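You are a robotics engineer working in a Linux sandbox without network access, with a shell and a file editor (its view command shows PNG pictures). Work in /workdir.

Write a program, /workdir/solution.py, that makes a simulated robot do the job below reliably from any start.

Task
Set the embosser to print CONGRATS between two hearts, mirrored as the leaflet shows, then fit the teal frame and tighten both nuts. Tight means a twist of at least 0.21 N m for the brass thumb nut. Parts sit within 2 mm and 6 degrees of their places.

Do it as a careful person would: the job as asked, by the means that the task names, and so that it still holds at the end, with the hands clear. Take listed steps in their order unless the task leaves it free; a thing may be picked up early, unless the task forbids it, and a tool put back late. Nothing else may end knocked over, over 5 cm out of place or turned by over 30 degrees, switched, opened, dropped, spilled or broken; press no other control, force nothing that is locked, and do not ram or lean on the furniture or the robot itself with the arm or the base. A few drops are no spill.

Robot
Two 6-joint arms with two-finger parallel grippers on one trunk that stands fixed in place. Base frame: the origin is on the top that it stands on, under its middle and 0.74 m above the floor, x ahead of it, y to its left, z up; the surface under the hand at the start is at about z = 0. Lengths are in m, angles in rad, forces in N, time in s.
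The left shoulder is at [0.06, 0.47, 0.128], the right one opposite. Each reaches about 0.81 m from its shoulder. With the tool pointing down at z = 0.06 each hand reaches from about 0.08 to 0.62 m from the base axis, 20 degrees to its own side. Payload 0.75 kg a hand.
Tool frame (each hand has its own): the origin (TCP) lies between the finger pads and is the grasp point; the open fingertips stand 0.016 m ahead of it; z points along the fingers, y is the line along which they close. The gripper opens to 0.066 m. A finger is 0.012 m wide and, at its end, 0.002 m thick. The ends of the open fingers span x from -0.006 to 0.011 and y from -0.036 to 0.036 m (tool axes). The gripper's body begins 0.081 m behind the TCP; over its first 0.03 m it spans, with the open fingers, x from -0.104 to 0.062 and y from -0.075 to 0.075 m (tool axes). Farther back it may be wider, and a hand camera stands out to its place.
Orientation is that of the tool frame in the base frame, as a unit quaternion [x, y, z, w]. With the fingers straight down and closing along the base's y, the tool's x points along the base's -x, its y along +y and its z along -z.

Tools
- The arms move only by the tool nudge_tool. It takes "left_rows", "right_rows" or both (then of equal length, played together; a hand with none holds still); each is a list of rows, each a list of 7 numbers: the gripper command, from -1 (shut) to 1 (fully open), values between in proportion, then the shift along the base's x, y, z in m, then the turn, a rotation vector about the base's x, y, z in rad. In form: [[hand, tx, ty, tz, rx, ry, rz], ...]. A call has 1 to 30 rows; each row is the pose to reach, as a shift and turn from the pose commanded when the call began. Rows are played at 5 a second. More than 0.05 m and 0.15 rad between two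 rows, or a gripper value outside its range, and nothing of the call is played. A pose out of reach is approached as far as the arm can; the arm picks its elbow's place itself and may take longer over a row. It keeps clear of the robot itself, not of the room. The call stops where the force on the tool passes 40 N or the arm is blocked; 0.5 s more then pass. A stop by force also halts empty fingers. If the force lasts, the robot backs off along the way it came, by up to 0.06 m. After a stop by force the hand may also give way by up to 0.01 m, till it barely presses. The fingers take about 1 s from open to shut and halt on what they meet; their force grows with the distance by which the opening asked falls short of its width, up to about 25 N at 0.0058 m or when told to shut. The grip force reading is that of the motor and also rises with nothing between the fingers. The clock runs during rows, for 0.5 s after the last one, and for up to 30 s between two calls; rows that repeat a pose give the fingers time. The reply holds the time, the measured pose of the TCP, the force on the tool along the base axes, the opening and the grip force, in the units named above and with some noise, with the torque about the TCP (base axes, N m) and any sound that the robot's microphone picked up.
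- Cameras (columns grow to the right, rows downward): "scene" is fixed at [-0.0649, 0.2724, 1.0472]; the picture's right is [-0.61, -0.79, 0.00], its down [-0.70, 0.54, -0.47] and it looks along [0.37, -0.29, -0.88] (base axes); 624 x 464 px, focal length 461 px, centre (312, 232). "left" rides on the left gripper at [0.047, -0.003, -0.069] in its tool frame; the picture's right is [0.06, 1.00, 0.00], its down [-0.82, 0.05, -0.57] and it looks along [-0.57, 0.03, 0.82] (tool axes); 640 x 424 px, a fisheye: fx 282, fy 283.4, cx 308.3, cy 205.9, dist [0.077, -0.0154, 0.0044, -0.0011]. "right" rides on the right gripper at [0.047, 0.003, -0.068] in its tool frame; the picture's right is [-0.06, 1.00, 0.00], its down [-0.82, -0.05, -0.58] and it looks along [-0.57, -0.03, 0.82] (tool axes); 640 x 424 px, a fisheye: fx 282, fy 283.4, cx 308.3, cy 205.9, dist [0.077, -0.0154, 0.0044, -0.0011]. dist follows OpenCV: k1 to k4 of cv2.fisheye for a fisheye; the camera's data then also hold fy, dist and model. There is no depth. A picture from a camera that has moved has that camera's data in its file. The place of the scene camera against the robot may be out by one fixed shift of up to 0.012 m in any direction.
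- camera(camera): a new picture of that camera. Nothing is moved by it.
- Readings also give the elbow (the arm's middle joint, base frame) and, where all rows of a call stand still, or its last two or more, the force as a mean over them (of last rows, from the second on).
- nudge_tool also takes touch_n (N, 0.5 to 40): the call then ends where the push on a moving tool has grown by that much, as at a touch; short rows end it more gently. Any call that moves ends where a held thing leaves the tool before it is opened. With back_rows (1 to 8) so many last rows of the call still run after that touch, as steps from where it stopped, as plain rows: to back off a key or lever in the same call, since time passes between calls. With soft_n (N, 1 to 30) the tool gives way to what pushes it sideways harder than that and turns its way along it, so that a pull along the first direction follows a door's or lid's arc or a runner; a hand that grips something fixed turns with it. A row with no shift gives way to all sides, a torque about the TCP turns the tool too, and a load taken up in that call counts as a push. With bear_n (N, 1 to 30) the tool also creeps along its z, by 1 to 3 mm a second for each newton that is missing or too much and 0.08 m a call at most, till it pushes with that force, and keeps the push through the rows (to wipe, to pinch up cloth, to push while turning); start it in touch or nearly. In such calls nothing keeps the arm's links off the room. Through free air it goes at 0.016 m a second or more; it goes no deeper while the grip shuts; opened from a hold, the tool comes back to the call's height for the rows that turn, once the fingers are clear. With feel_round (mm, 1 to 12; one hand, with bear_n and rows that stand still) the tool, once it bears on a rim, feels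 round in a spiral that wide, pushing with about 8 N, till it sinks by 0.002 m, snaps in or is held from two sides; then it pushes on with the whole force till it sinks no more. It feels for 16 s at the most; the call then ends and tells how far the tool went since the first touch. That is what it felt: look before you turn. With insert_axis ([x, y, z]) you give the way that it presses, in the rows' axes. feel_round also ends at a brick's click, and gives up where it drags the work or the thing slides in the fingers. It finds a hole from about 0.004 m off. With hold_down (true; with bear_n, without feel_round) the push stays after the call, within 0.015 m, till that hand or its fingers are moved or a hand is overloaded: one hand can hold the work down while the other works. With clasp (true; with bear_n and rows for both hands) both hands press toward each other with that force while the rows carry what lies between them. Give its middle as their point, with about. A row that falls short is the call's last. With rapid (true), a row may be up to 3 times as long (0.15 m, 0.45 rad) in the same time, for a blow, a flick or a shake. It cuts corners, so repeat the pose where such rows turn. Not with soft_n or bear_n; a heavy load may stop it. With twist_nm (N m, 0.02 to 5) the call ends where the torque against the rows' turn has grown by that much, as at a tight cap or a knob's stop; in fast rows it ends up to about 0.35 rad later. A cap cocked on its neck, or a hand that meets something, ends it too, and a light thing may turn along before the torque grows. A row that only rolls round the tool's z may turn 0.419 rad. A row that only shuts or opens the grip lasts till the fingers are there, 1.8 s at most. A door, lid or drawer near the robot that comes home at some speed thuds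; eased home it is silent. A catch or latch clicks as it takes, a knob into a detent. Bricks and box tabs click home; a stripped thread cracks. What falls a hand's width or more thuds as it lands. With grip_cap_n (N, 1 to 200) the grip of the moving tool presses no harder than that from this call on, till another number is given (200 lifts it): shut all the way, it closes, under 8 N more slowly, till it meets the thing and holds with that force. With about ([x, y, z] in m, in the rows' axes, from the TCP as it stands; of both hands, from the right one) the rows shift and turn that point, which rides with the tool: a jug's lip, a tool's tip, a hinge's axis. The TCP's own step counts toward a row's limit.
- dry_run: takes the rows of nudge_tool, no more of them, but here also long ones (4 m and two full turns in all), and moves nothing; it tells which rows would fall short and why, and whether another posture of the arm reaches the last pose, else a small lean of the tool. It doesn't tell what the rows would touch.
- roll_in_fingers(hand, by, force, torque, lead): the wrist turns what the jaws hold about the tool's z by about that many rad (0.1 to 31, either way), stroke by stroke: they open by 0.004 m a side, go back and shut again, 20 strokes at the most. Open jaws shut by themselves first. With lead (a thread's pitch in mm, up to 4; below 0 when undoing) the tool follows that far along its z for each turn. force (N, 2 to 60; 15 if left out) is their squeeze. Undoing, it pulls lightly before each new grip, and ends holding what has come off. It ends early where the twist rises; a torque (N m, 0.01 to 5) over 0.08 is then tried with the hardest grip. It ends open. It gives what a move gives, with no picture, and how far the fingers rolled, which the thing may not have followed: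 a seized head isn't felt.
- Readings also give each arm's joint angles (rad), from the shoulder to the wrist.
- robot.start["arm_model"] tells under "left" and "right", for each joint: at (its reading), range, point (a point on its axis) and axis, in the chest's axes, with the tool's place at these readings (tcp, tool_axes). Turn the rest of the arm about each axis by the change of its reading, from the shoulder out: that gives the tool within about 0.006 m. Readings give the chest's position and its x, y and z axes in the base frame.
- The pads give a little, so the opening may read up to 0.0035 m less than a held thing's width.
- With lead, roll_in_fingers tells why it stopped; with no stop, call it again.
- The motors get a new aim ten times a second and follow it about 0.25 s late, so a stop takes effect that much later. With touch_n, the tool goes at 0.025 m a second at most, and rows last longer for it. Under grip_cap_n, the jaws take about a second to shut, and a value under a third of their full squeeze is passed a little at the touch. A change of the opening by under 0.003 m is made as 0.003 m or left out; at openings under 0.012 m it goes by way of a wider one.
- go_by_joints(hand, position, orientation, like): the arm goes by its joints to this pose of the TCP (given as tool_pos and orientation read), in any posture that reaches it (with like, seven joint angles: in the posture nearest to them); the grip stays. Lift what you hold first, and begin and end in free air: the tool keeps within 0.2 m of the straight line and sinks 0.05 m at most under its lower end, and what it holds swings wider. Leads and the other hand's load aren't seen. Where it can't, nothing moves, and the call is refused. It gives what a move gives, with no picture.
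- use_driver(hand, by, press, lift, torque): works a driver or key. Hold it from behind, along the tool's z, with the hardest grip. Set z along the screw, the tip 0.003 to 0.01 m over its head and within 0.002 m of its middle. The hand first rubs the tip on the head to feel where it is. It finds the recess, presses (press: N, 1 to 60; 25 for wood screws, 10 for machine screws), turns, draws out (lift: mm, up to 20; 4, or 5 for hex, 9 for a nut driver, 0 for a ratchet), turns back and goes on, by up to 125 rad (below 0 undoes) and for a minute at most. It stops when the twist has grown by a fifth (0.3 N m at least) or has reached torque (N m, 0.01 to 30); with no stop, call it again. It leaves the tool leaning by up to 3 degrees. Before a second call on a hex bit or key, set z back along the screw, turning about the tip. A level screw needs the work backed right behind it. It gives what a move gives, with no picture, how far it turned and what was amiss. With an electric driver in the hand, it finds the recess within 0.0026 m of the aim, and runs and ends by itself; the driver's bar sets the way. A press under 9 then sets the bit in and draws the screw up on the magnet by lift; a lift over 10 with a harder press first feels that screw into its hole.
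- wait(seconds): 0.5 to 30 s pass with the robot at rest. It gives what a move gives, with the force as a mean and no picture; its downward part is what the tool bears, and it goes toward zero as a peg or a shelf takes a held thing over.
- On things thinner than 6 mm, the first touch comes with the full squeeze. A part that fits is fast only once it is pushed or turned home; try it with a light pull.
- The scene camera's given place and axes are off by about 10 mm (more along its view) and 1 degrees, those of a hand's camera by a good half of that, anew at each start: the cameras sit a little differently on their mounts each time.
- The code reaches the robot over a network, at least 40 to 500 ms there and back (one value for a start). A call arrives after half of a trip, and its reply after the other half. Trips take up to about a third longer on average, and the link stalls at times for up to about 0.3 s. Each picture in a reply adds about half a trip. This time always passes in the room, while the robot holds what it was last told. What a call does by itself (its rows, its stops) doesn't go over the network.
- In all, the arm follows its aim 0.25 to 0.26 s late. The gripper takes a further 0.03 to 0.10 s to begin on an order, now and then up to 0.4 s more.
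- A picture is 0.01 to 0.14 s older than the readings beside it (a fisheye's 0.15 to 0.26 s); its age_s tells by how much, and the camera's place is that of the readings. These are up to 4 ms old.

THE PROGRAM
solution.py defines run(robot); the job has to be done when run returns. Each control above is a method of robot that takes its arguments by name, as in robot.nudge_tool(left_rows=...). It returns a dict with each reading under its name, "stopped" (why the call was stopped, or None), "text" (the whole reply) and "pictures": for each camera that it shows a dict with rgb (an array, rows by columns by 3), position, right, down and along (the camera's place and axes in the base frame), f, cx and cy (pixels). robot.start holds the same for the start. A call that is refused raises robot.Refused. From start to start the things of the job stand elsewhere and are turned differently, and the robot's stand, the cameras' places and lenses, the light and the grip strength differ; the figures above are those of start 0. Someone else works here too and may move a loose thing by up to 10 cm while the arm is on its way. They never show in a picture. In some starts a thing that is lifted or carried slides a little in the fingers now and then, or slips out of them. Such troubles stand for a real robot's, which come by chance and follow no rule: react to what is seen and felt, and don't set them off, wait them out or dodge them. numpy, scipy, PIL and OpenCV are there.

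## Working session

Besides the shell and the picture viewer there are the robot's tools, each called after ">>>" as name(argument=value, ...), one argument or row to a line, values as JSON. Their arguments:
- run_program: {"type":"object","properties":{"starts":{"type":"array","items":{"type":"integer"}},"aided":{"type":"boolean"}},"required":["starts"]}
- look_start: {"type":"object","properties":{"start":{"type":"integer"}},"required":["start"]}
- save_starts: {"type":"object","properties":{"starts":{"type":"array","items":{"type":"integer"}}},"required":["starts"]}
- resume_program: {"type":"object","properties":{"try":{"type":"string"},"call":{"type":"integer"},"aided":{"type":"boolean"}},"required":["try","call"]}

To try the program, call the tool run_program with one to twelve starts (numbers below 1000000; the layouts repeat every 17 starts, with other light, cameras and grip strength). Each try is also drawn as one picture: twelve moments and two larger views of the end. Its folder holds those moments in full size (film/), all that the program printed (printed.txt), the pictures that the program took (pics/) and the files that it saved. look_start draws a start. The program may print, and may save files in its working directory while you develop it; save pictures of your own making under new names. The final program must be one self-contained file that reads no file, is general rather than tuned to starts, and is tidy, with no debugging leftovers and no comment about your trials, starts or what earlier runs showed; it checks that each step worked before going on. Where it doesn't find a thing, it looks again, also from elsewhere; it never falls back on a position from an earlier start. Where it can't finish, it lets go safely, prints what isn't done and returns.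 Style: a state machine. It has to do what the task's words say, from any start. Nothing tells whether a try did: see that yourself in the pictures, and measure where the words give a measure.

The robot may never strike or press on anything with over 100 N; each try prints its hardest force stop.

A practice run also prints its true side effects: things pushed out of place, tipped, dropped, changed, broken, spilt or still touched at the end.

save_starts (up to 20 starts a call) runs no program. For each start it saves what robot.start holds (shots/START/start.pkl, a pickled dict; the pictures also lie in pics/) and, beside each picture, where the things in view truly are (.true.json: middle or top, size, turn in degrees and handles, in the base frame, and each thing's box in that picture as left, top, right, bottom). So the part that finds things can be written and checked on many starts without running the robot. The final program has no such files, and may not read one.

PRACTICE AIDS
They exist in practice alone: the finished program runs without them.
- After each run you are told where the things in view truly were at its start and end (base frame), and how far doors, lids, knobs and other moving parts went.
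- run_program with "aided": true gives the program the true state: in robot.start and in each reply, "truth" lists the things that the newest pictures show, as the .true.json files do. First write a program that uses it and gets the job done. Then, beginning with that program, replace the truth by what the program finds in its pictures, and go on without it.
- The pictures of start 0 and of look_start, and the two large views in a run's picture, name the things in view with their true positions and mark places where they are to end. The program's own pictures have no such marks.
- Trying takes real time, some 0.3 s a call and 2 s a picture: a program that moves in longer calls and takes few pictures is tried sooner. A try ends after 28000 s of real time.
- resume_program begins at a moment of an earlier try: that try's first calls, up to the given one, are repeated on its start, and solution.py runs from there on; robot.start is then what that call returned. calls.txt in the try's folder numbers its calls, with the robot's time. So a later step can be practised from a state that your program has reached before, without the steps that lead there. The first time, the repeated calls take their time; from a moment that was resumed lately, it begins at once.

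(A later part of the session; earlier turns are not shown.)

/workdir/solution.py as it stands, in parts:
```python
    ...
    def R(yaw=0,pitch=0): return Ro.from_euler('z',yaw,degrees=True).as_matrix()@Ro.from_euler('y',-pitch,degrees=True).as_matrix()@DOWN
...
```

View /workdir/dev/a.png

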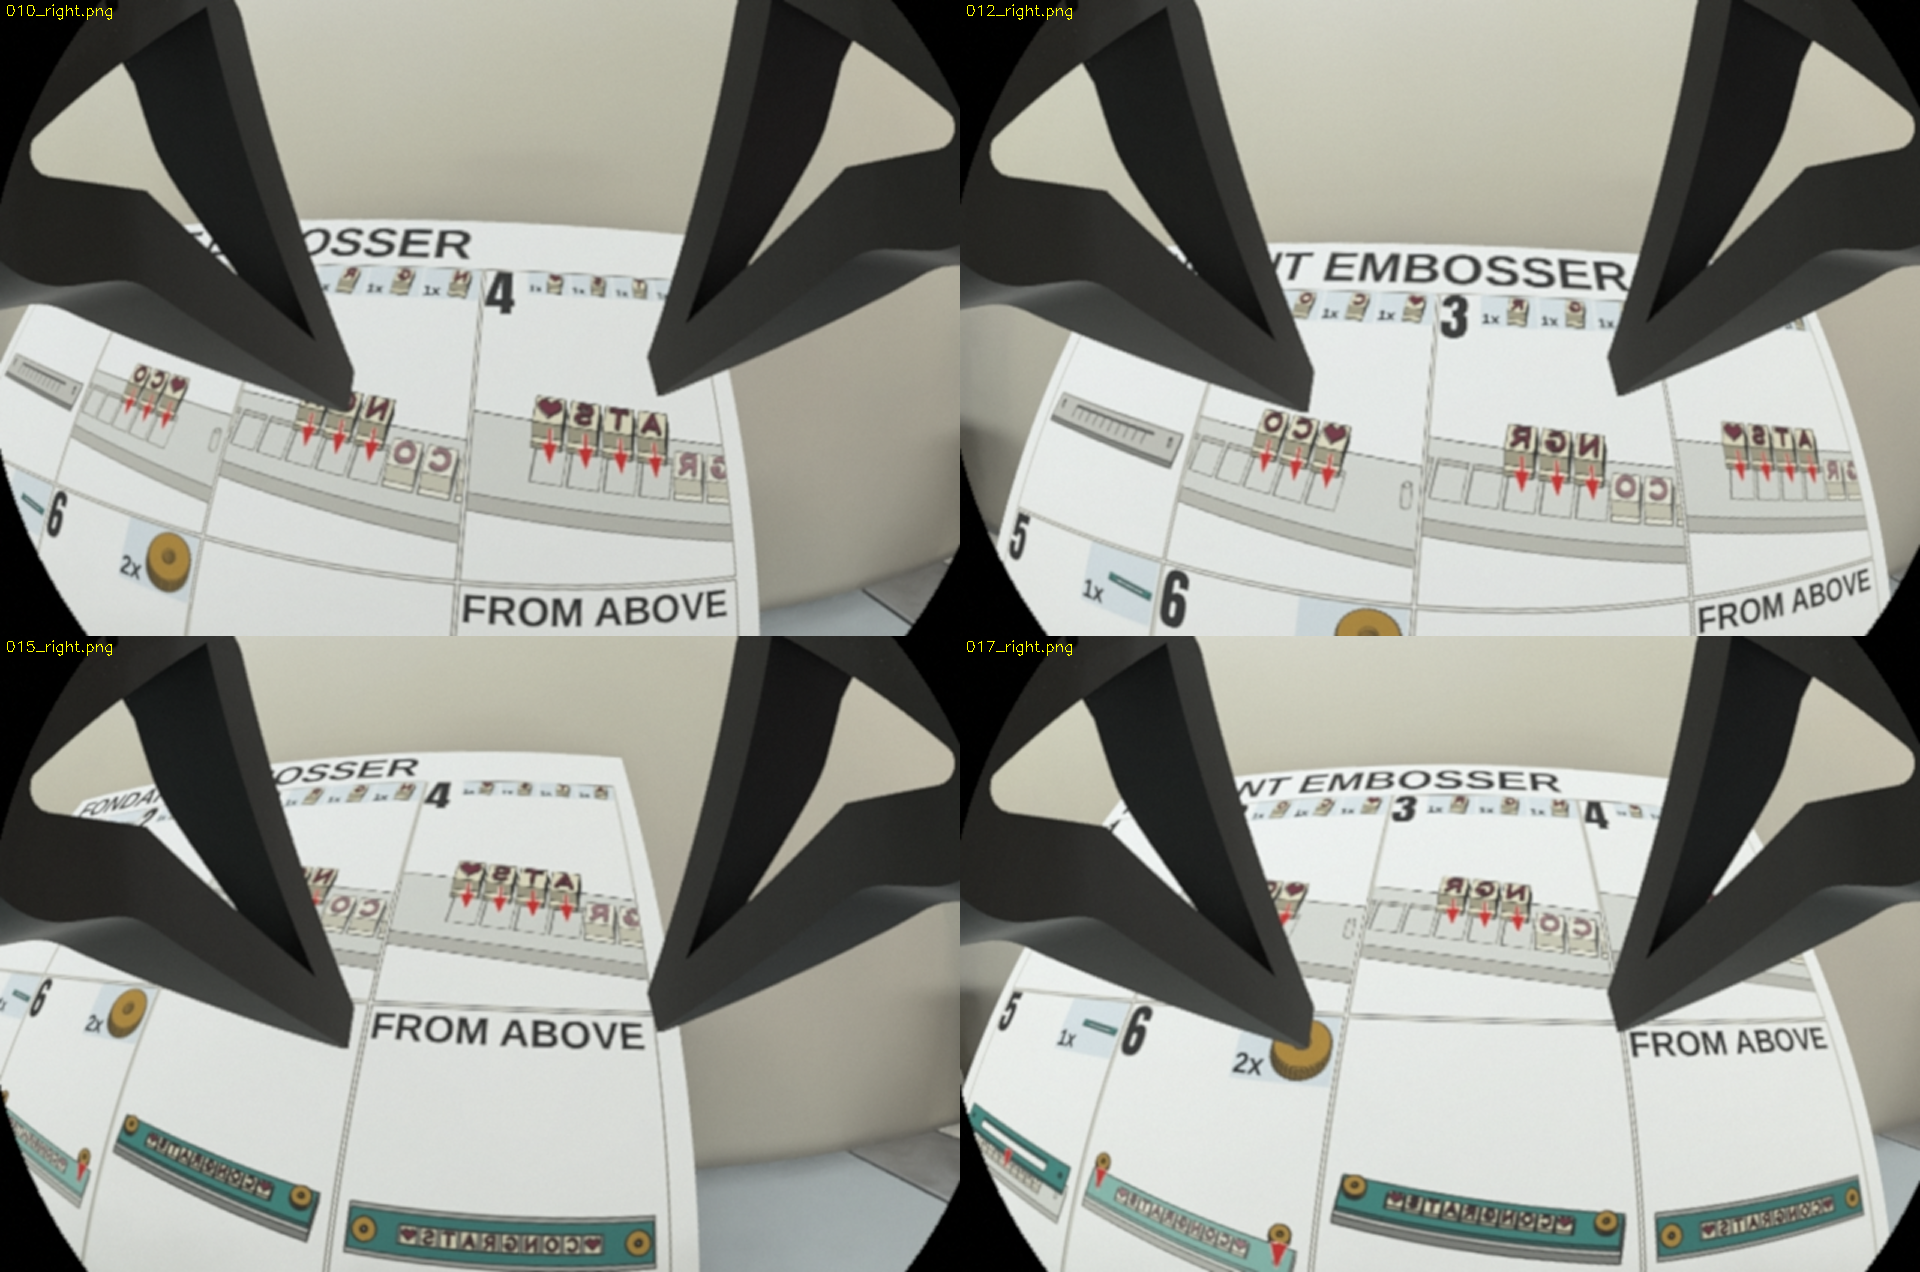

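View /workdir/dev/b.png

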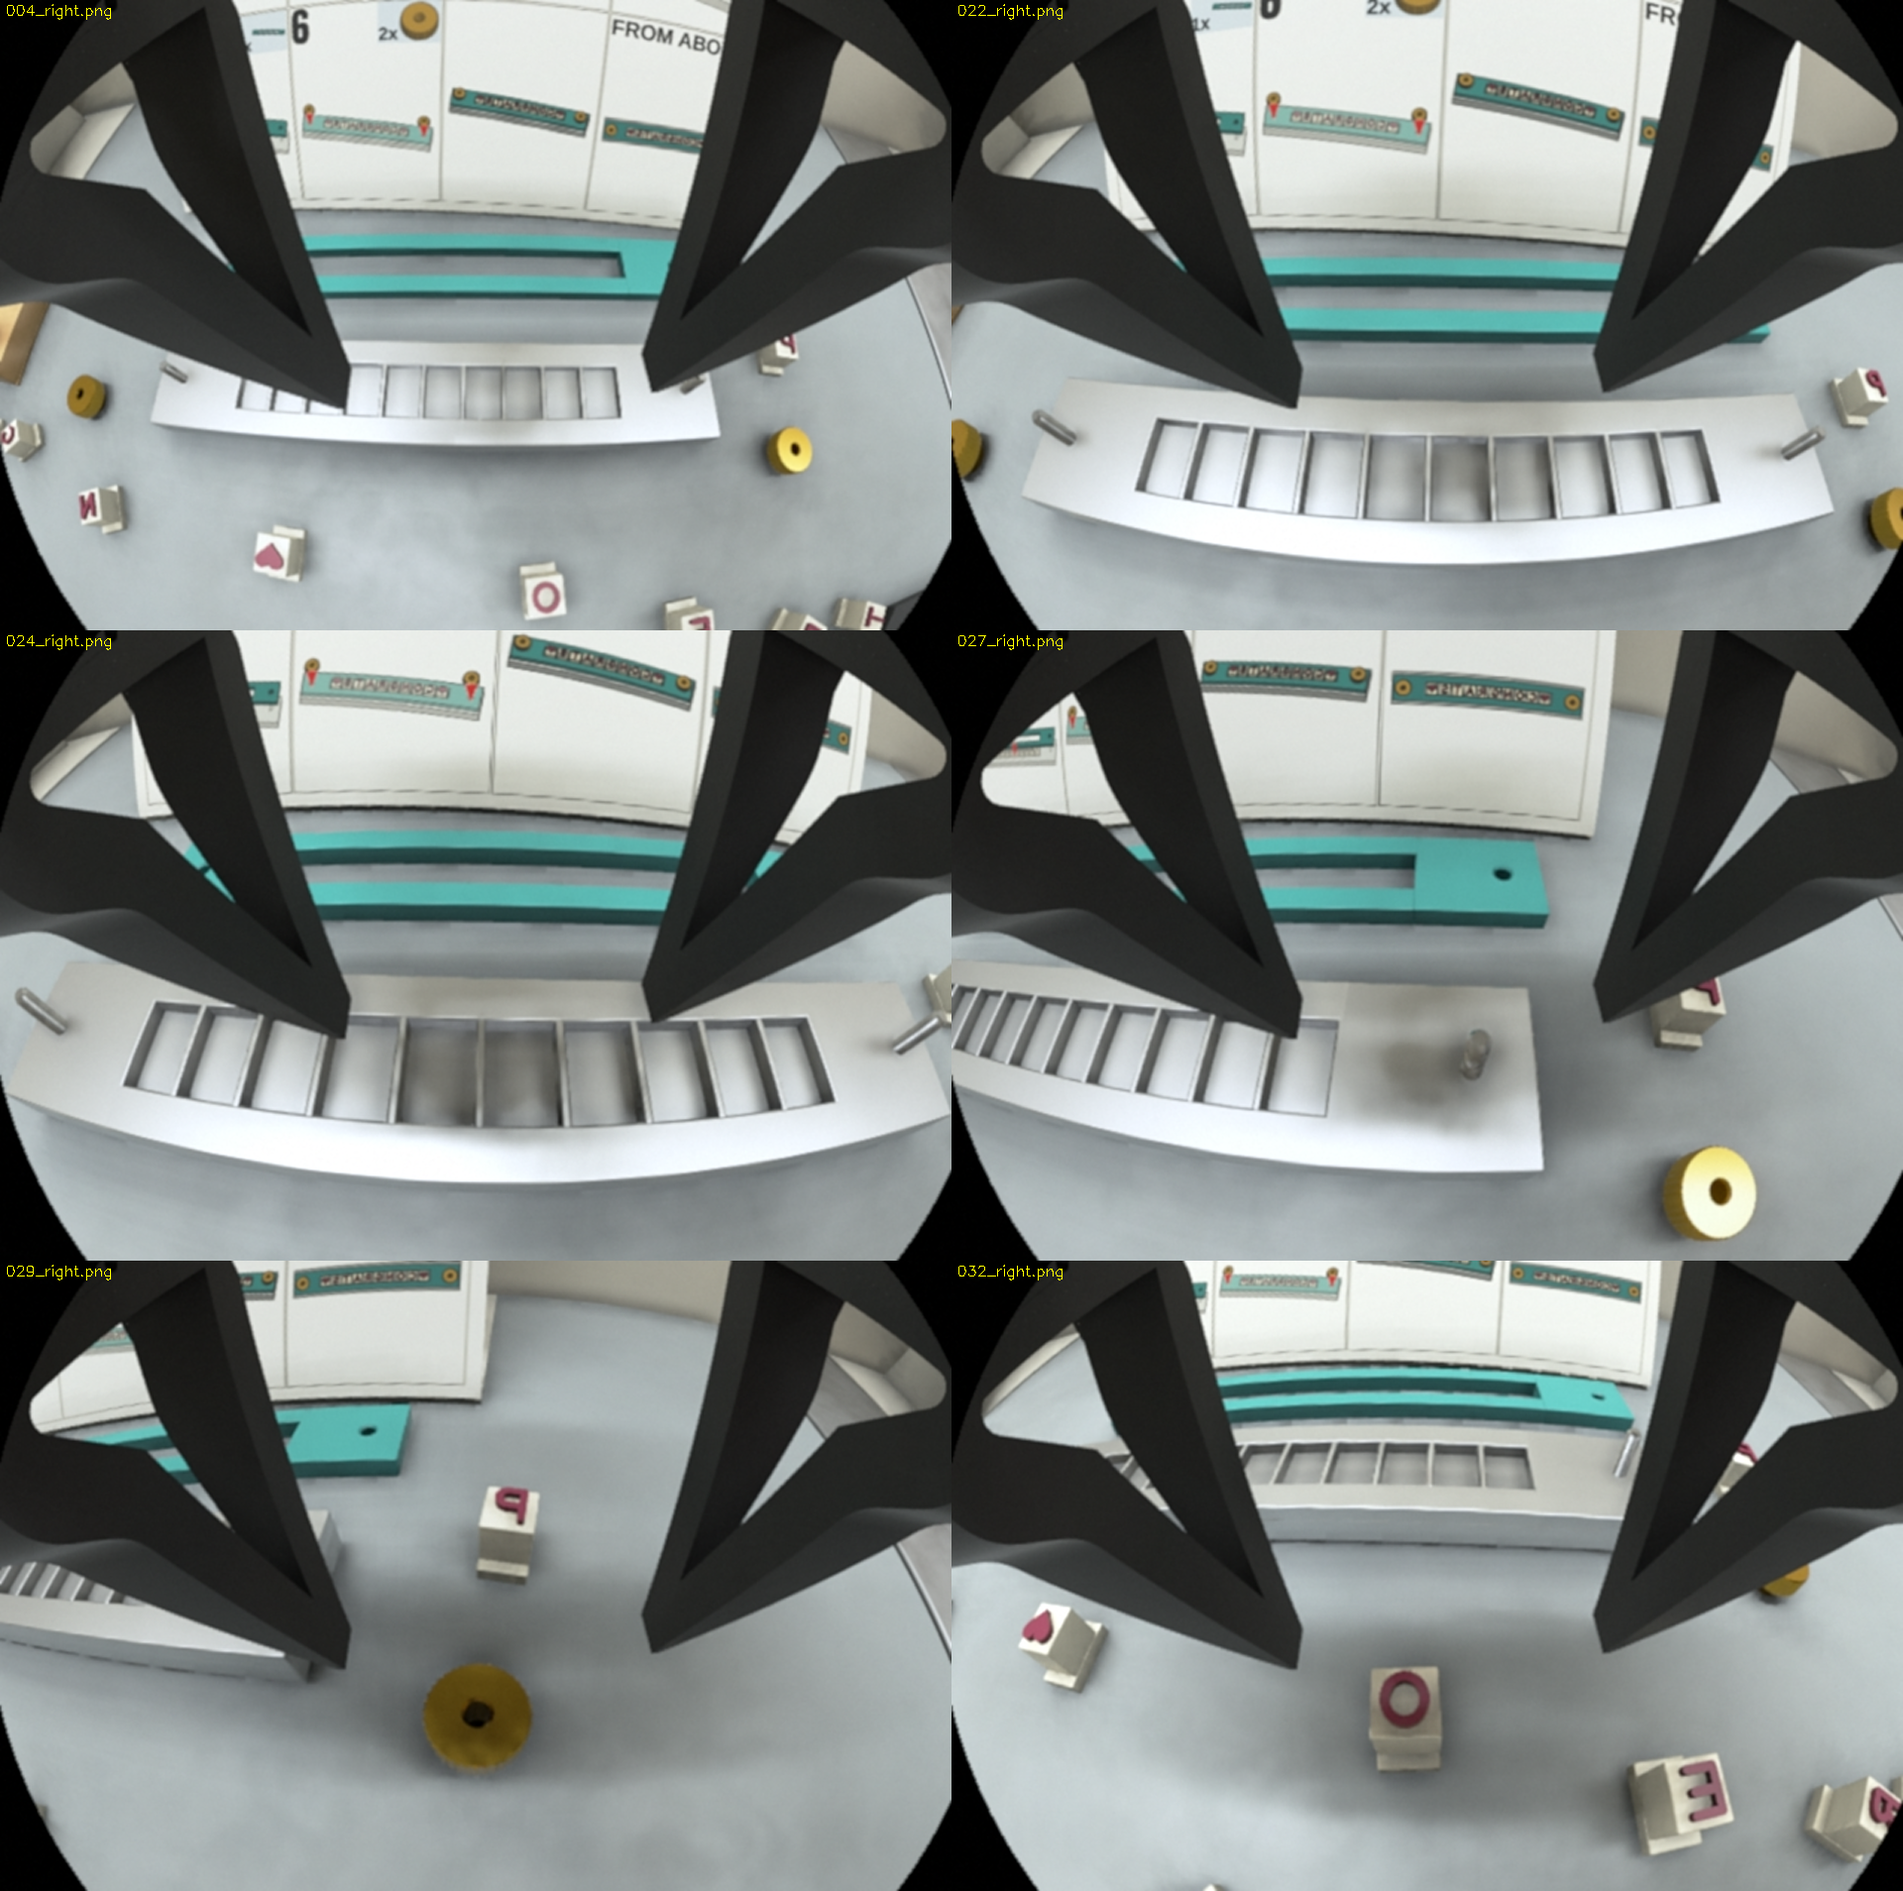

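```bash
cd /workdir; cat > dev/geo.py <<'E'
import numpy as np, cv2, json
from scipy.spatial.transform import Rotation as Ro
def orth(R):
    u,_,v=np.linalg.svd(R); return u@v
class Cam:
    def __init__(s,d):
        s.p=np.array(d['position'],float); s.R=orth(np.array([d['right'],d['down'],d['along']],float).T)
        s.f=d['f']; s.fy=d.get('fy',d['f']); s.cx=d['cx']; s.cy=d['cy']; s.k=d.get('dist'); s.rgb=d.get('rgb')
    def projc(s,X):
        if s.k is None: return np.stack([s.f*X[...,0]/X[...,2]+s.cx,s.fy*X[...,1]/X[...,2]+s.cy],-1)
        r=np.hypot(X[...,0],X[...,1])+1e-12; t=np.arctan2(r,X[...,2]); t2=t*t; k=s.k
        td=t*(1+t2*(k[0]+t2*(k[1]+t2*(k[2]+t2*k[3]))))
        return np.stack([s.f*td*X[...,0]/r+s.cx,s.fy*td*X[...,1]/r+s.cy],-1)
    def proj(s,X): return s.projc((np.asarray(X)-s.p)@s.R)
    def rayc(s,uv):
        uv=np.asarray(uv,float); x=(uv[...,0]-s.cx)/s.f; y=(uv[...,1]-s.cy)/s.fy
        if s.k is None:
            d=np.stack([x,y,np.ones_like(x)],-1); return d/np.linalg.norm(d,axis=-1,keepdims=True)
        td=np.hypot(x,y)+1e-12; t=td.copy(); k=s.k
        for _ in range(12):
            t2=t*t; t=td/(1+t2*(k[0]+t2*(k[1]+t2*(k[2]+t2*k[3]))))
        return np.stack([np.sin(t)*x/td,np.sin(t)*y/td,np.cos(t)],-1)
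    def plane(s,uv,z):
        d=s.rayc(uv)@s.R.T; return s.p+d*((z-s.p[2])/d[...,2])[...,None]
def load(f):
    d=json.load(open(f[:-4]+'.json')); d['rgb']=cv2.imread(f)[:,:,::-1].copy(); return Cam(d)
def rz(a): c,s=np.cos(a),np.sin(a); return np.array([[c,-s,0],[s,c,0],[0,0,1.]])
E
cat > dev/crop.py <<'E'
import sys,cv2,numpy as np
# crop.py out scale file:x0,y0,w,h ...  (pixel ticks drawn)
out,sc=sys.argv[1],int(sys.argv[2]); ims=[]
for a in sys.argv[3:]:
    f,b=a.split(':'); x,y,w,h=map(int,b.split(','))
    i=cv2.resize(cv2.imread(f)[y:y+h,x:x+w],None,fx=sc,fy=sc,interpolation=cv2.INTER_CUBIC)
    for u in range((x+19)//20*20,x+w,20): cv2.putText(i,str(u),(int((u-x+.5)*sc),12),0,.4,(0,255,255),1); cv2.line(i,(int((u-x+.5)*sc),0),(int((u-x+.5)*sc),18),(0,255,255))
    for u in range((y+19)//20*20,y+h,20): cv2.putText(i,str(u),(0,int((u-y+.5)*sc)),0,.4,(0,255,255),1); cv2.line(i,(0,int((u-y+.5)*sc)),(18,int((u-y+.5)*sc)),(0,255,255))
    ims.append(i)
H=max(i.shape[0] for i in ims)
cv2.imwrite(out,np.hstack([np.pad(i,((0,H-i.shape[0]),(0,4),(0,0))) for i in ims]))
E
P=runs/003_start0/pics; python3 dev/crop.py dev/a.png 6 $P/024_right.png:200,40,220,140;  python3 dev/crop.py dev/b.png 7 $P/032_right.png:290,70,90,100 $P/032_right.png:100,10,90,100 $P/029_right.png:260,190,70,100; python3 dev/crop.py dev/c.png 5 $P/027_right.png:90,0,330,300
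```

```text
(no output)
```

View /workdir/dev/a.png

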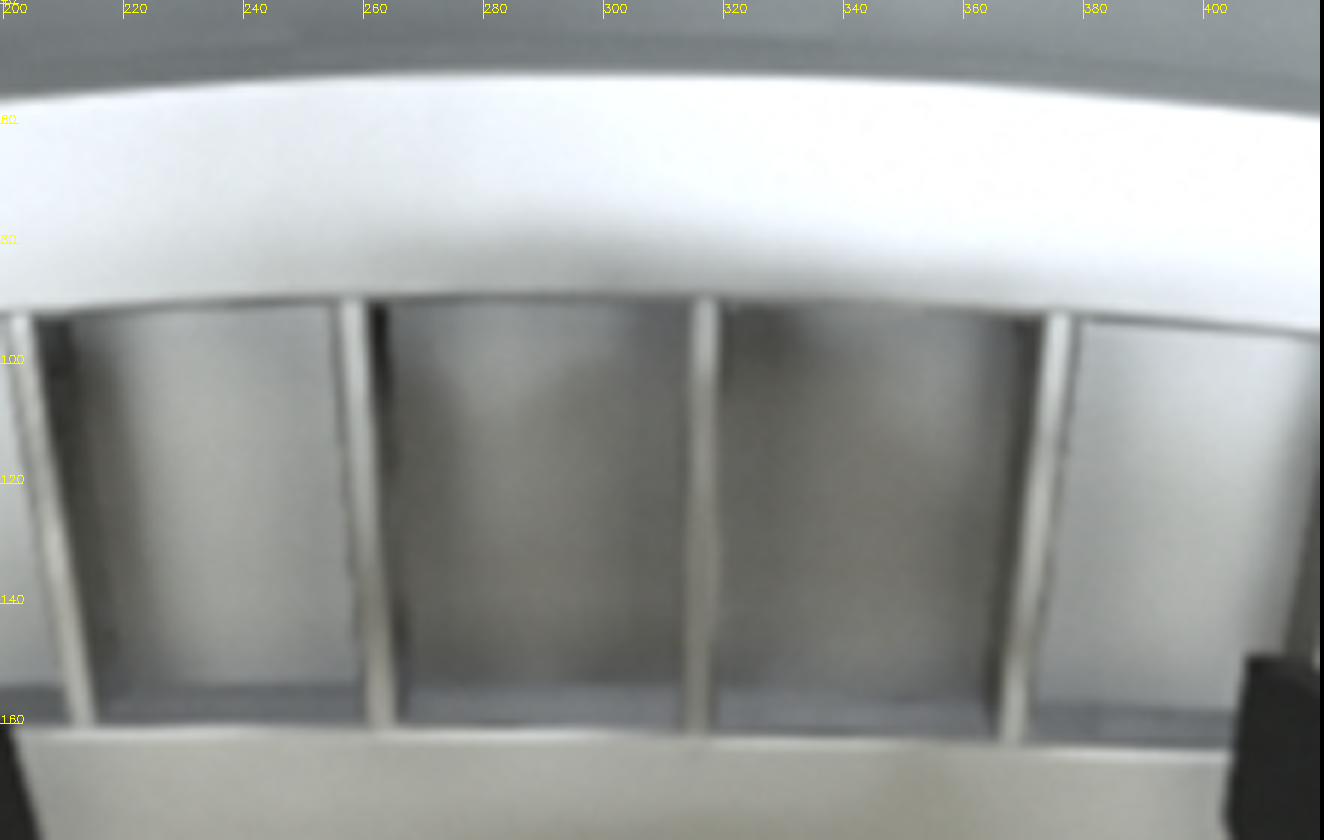

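View /workdir/dev/b.png

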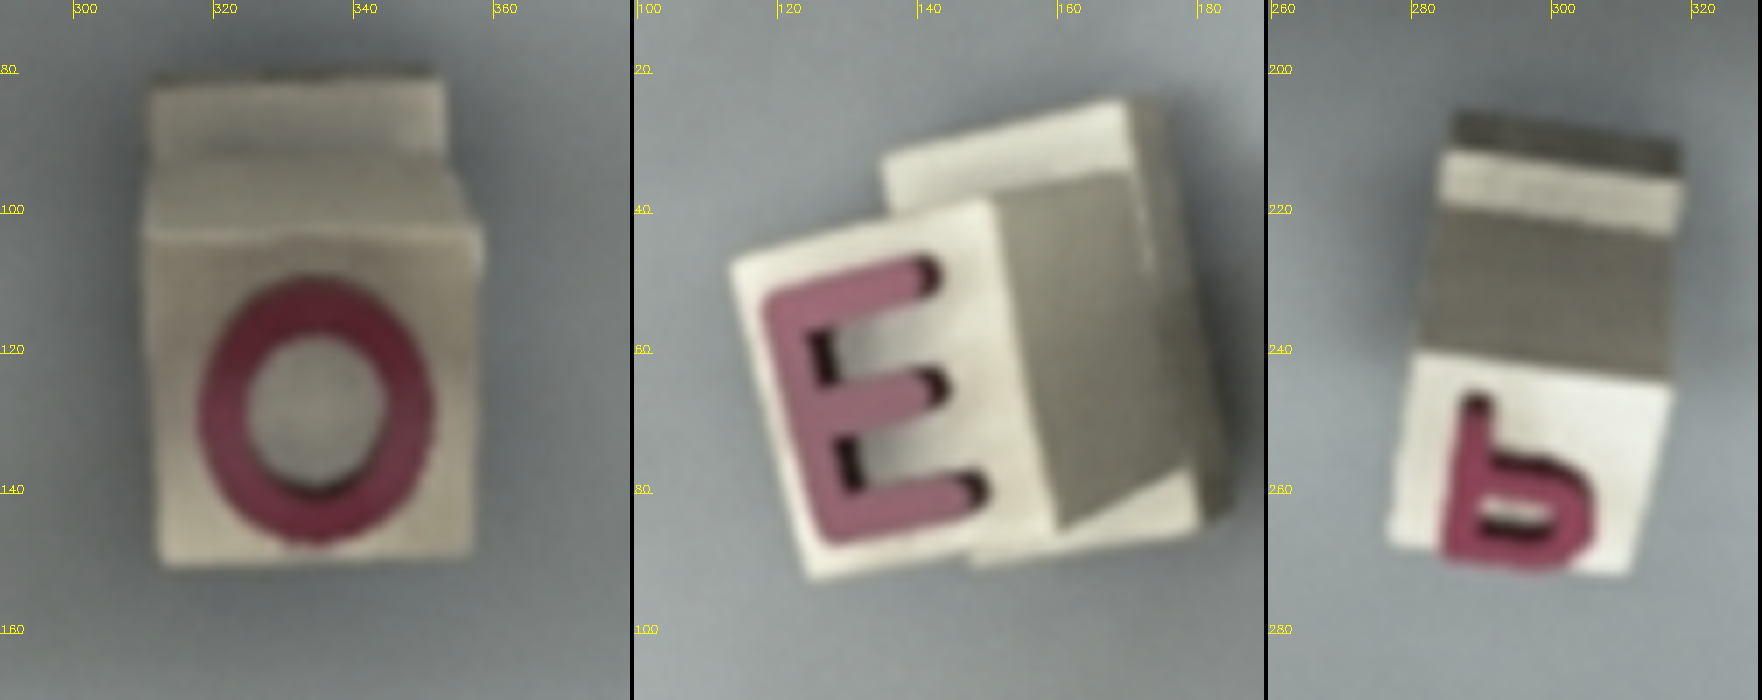

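View /workdir/dev/c.png

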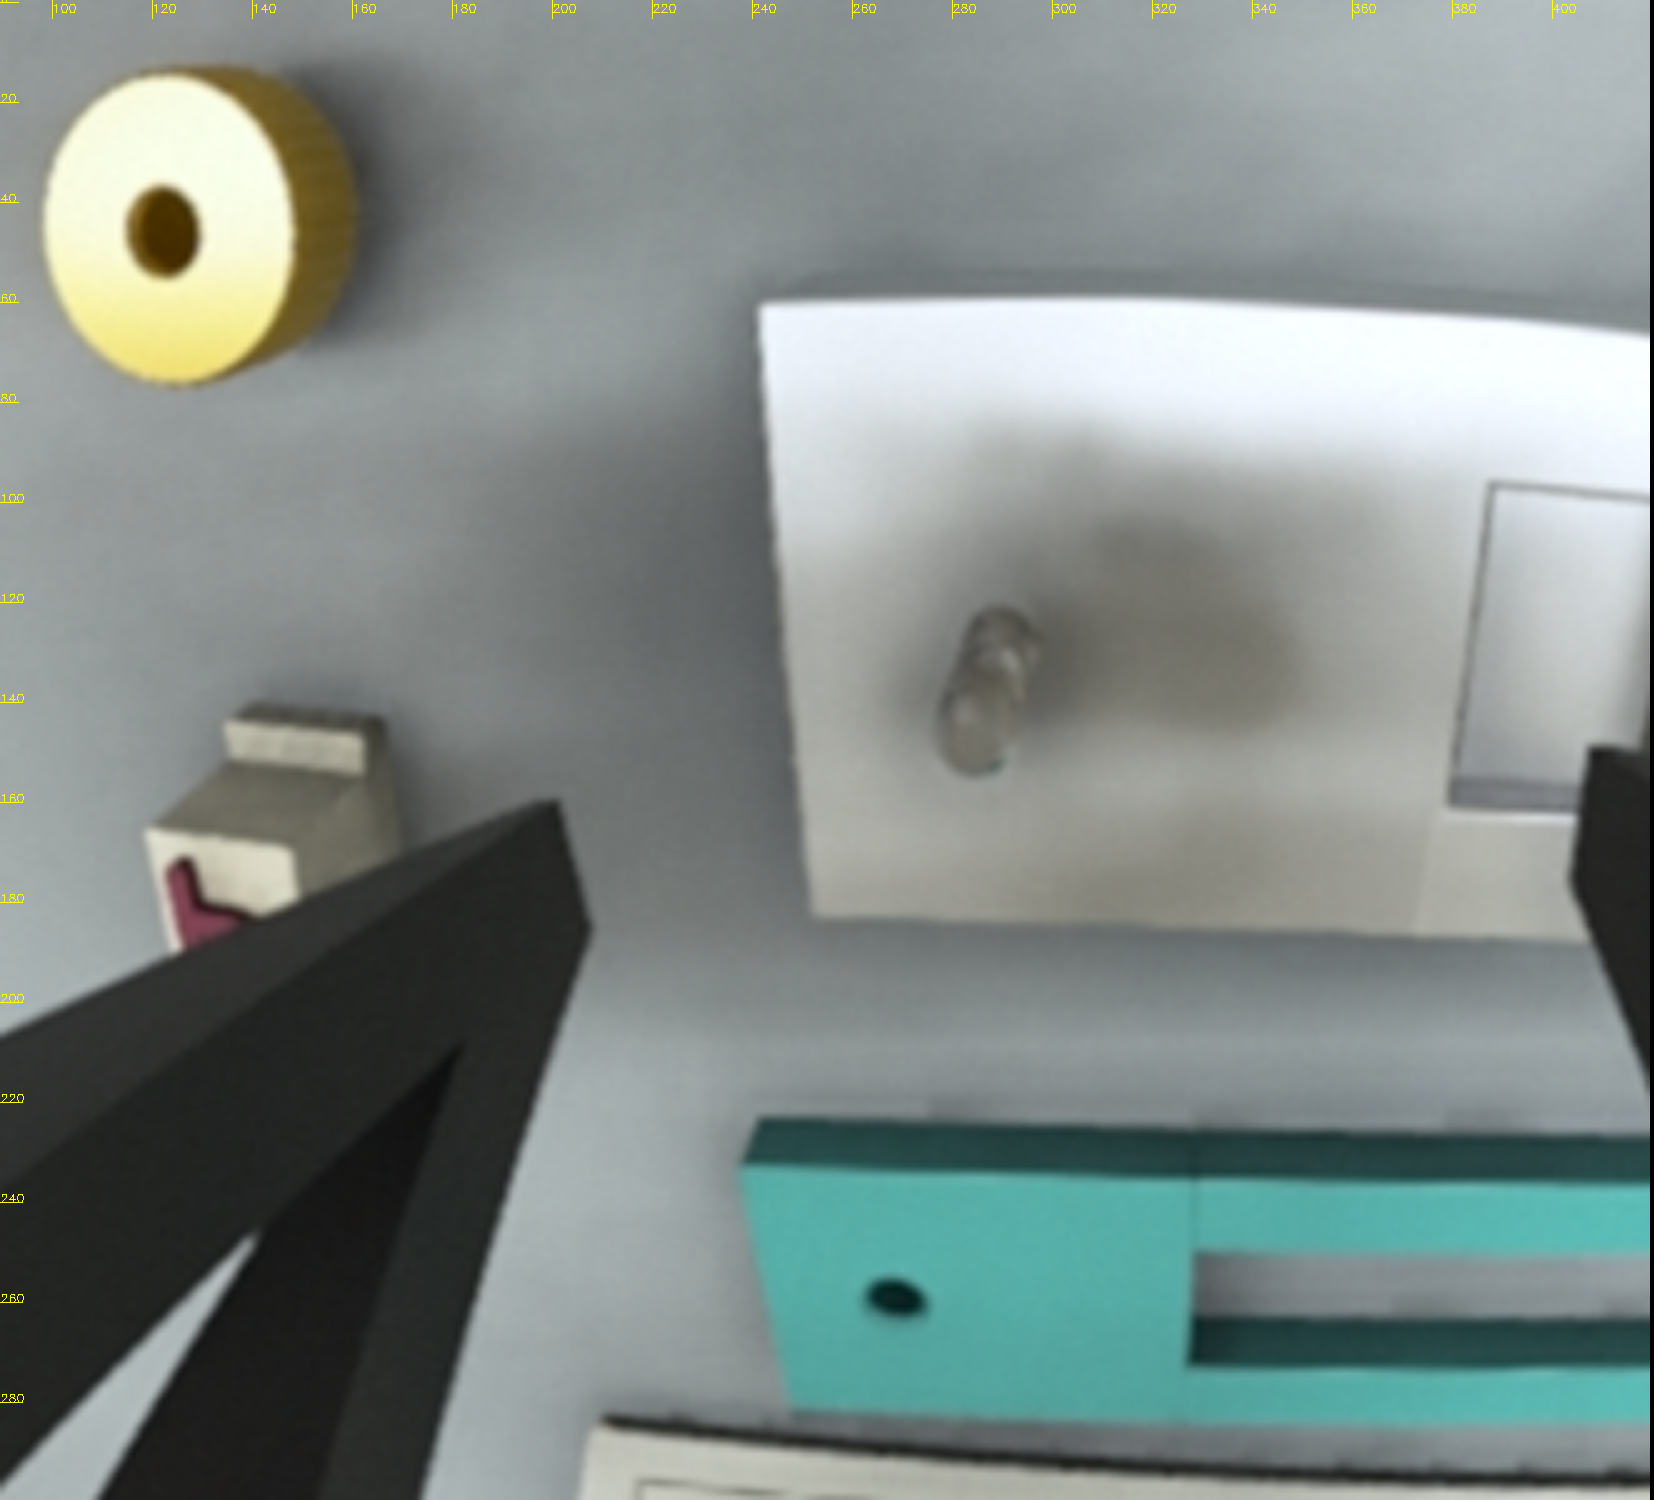

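```bash
cd /workdir; cat > dev/ov1.py <<'E'
import sys; sys.path.insert(0,'dev')
from geo import *
T=json.load(open('shots/0/pics/000_scene.true.json'))['things']
def seg(im,c,a,b,col,sc):
    P=np.linspace(a,b,20); uv=c.proj(P); cv2.polylines(im,[np.round(((uv+.5)*sc-.5)*16).astype(np.int32)],False,col,1,cv2.LINE_AA,4)
def rect(im,c,t,sx,sy,z,col,sc,ox=0):
    R=rz(np.radians(t['yaw'])); o=np.array([*t['centre'][:2],0])
    P=[o+R@[ox+a*sx/2,b*sy/2,z] for a,b in[(-1,-1),(1,-1),(1,1),(-1,1)]]
    for i in range(4): seg(im,c,P[i],P[(i+1)%4],col,sc)
ims=[]
for n in ['004','022','024','027','029','032']:
    c=load(f'runs/003_start0/pics/{n}_right.png'); sc=1.5
    im=cv2.resize(c.rgb[:,:,::-1],None,fx=sc,fy=sc,interpolation=cv2.INTER_CUBIC)
    for t in T:
        if 'tile' in t['name']: rect(im,c,t,.018,.018,.024,(0,255,0),sc)
        if 'rail' in t['name']:
            rect(im,c,t,.324,.056,.018,(0,0,255),sc)
            for k in range(10): rect(im,c,t,.019,.028,.018,(0,0,255),sc,(k-4.5)*.02)
        if 'frame' in t['name']: rect(im,c,t,.32,.044,.01,(255,0,0),sc)
        if 'nut' in t['name']: rect(im,c,t,.028,.028,.018,(255,0,0),sc)
    ims.append(im)
cv2.imwrite('dev/a.png',np.vstack([np.hstack(ims[k:k+2]) for k in (0,2,4)]))
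E
python3 dev/ov1.py
```

```text
(no output)
```

View /workdir/dev/a.png

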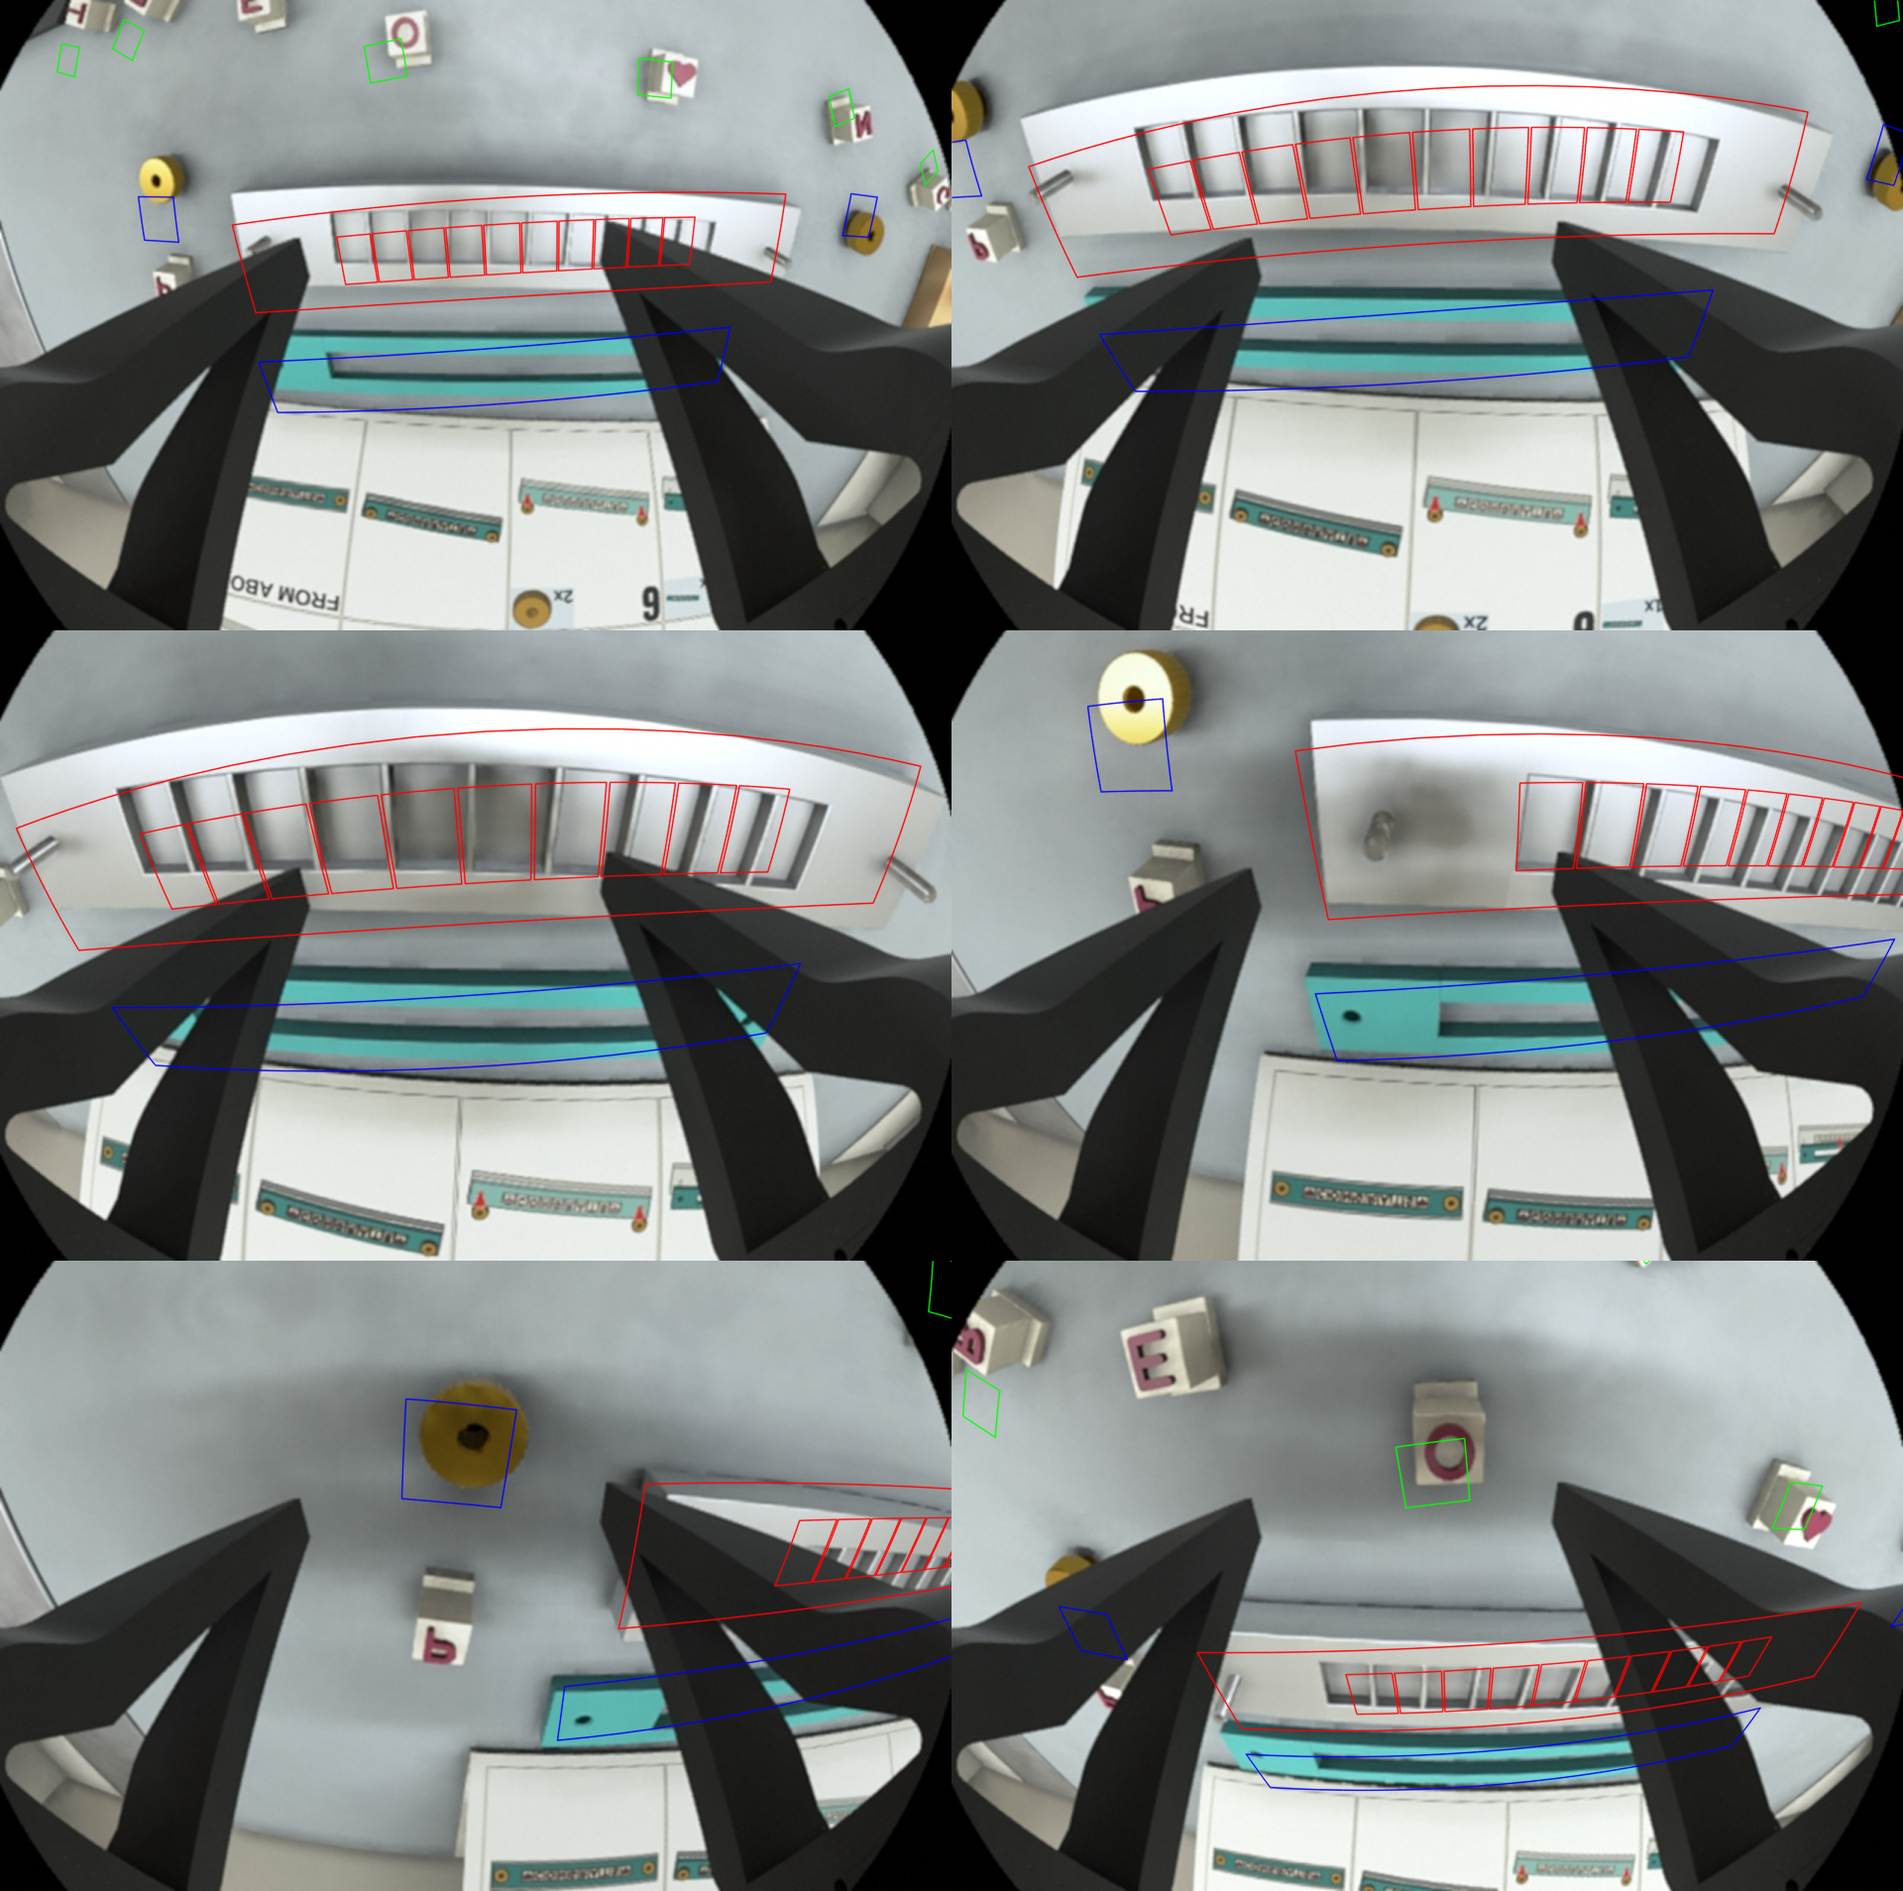

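```bash
cd /workdir; cat > dev/exp_base.py <<'E'
import numpy as np, os, time, pickle, sys
from scipy.spatial.transform import Rotation as Ro
DOWN=np.array([[-1,0,0],[0,1,0],[0,0,-1.]])
def R(yaw=0,pitch=0,roll=0): return Ro.from_euler('z',yaw,degrees=True).as_matrix()@Ro.from_euler('y',-pitch,degrees=True).as_matrix()@Ro.from_euler('x',roll,degrees=True).as_matrix()@DOWN
class X:
    def __init__(s,robot):
        s.robot=robot; st=robot.start; s.last=st
        s.cmd={h:(np.array(st[h+'_tool_pos']),Ro.from_quat(st[h+'_orientation']).as_matrix()) for h in('left','right')}
        s.log=[dict(kind='start',r=st)]; s.g={'left':1.,'right':1.}
        s.truth={t['name']:t for t in st.get('truth',[])}
    def move(s,h,p=None,R=None,g=None,hold=2,step=0.03,quiet=False,**k):
        p0,R0=s.cmd[h]
        if p is None: p=p0
        if R is None: R=R0
        if g is None: g=s.g[h]
        s.g[h]=g
        dp=np.array(p)-p0; rv=Ro.from_matrix(R@R0.T).as_rotvec()
        n=int(max(np.linalg.norm(dp)/step,np.linalg.norm(rv)/0.13))+1
        rows=[[g,*(dp*(i+1)/n),*(rv*(i+1)/n)] for i in range(n)]
        rows=[[float(x) for x in r] for r in rows+rows[-1:]*hold]
        r=s.robot.nudge_tool(**{h+'_rows':rows},**k); s.last=r
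        s.cmd[h]=(np.array(p,float),R)
        s.log.append(dict(kind='move',h=h,p=np.array(p,float),R=R,r=r,g=g))
        if not quiet: print('move',h,np.round(p,4),'err mm',np.round((r[h+'_tool_pos']-np.array(p))*1000,1),np.round(np.degrees(Ro.from_matrix(Ro.from_quat(r[h+'_orientation']).as_matrix()@R.T).as_rotvec()),2),r['stopped'],r[h+'_wrist_force'],r[h+'_opening'],r['clock'])
        return r
    def pic(s,h):
        r=s.robot.camera(camera=h); s.log.append(dict(kind='pic',h=h,r=r,last=s.last)); return r
    def save(s): pickle.dump(s.log,open('log.pkl','wb'))
E
cat dev/exp_base.py > solution.py; cat >> solution.py <<'E'
def run(robot):
    x=X(robot); c=np.array(x.truth['embosser rail']['centre']); c[2]=0
    try:
        h='right'
        x.move('left',[0.28,0.33,0.25],R(0))
        for yaw,d in [(0,(0,0,.2)),(0,(-.08,-.1,.14)),(0,(0,0,.09)),(0,(0,-.13,.075)),(-45,(0,-.08,.08)),(-90,(0,-.09,.06)),(-90,(0,-.09,.1)),(-90,(0,0,.06)),(-90,(0,0.09,.06)),(-135,(0,0,.1)),(-180,(0,0,.1)),(-90,(-.05,-.05,.12)),(0,(0,0.05,.09)),(45,(0,0,.1)),(90,(0,0.05,.07)),(90,(0,-.1,.07)),(90,(0,-.18,.07)),(0,(-.12,-.12,.06)),(0,(-.12,0.05,.06))]:
            x.move(h,c+d,R(yaw)); x.pic(h)
        x.move(h,c+(0,0,.07),R(-90))
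        for g in (0.5,0.,-0.45,-0.7):
            x.move(h,g=g); x.pic(h)
        x.move(h,g=0.3)
        for ax in range(3):
            for k in [1,2,3,4,5,6,5,4,3,2,1,0,-1,-2,-3,-4,-5,-6,-4,-2,0]:
                x.move(h,c+(0,0,.07)+np.eye(3)[ax]*k*0.0015,hold=0)
                if k in(6,-6,0): x.pic(h)
        for i in range(3):
            r=robot.wait(seconds=2.0); print('wait',r[h+'_tool_pos'])
        x.move(h,[0.3,-0.4,.2],R(0),g=1)
        h='left'
        x.move(h,[0.28,0.15,0.2],R(0)); x.pic(h)
        for yaw,d in [(0,(-.05,.2,.12)),(0,(0,.16,.08)),(-45,(0,.16,.08)),(-90,(0,.16,.08)),(-135,(-.02,.17,.08)),(-45,(-.08,.2,.06)),(45,(-.02,.17,.08))]:
            x.move(h,c+d,R(yaw)); x.pic(h)
    finally: x.save()
E
```

```text
(no output)
```

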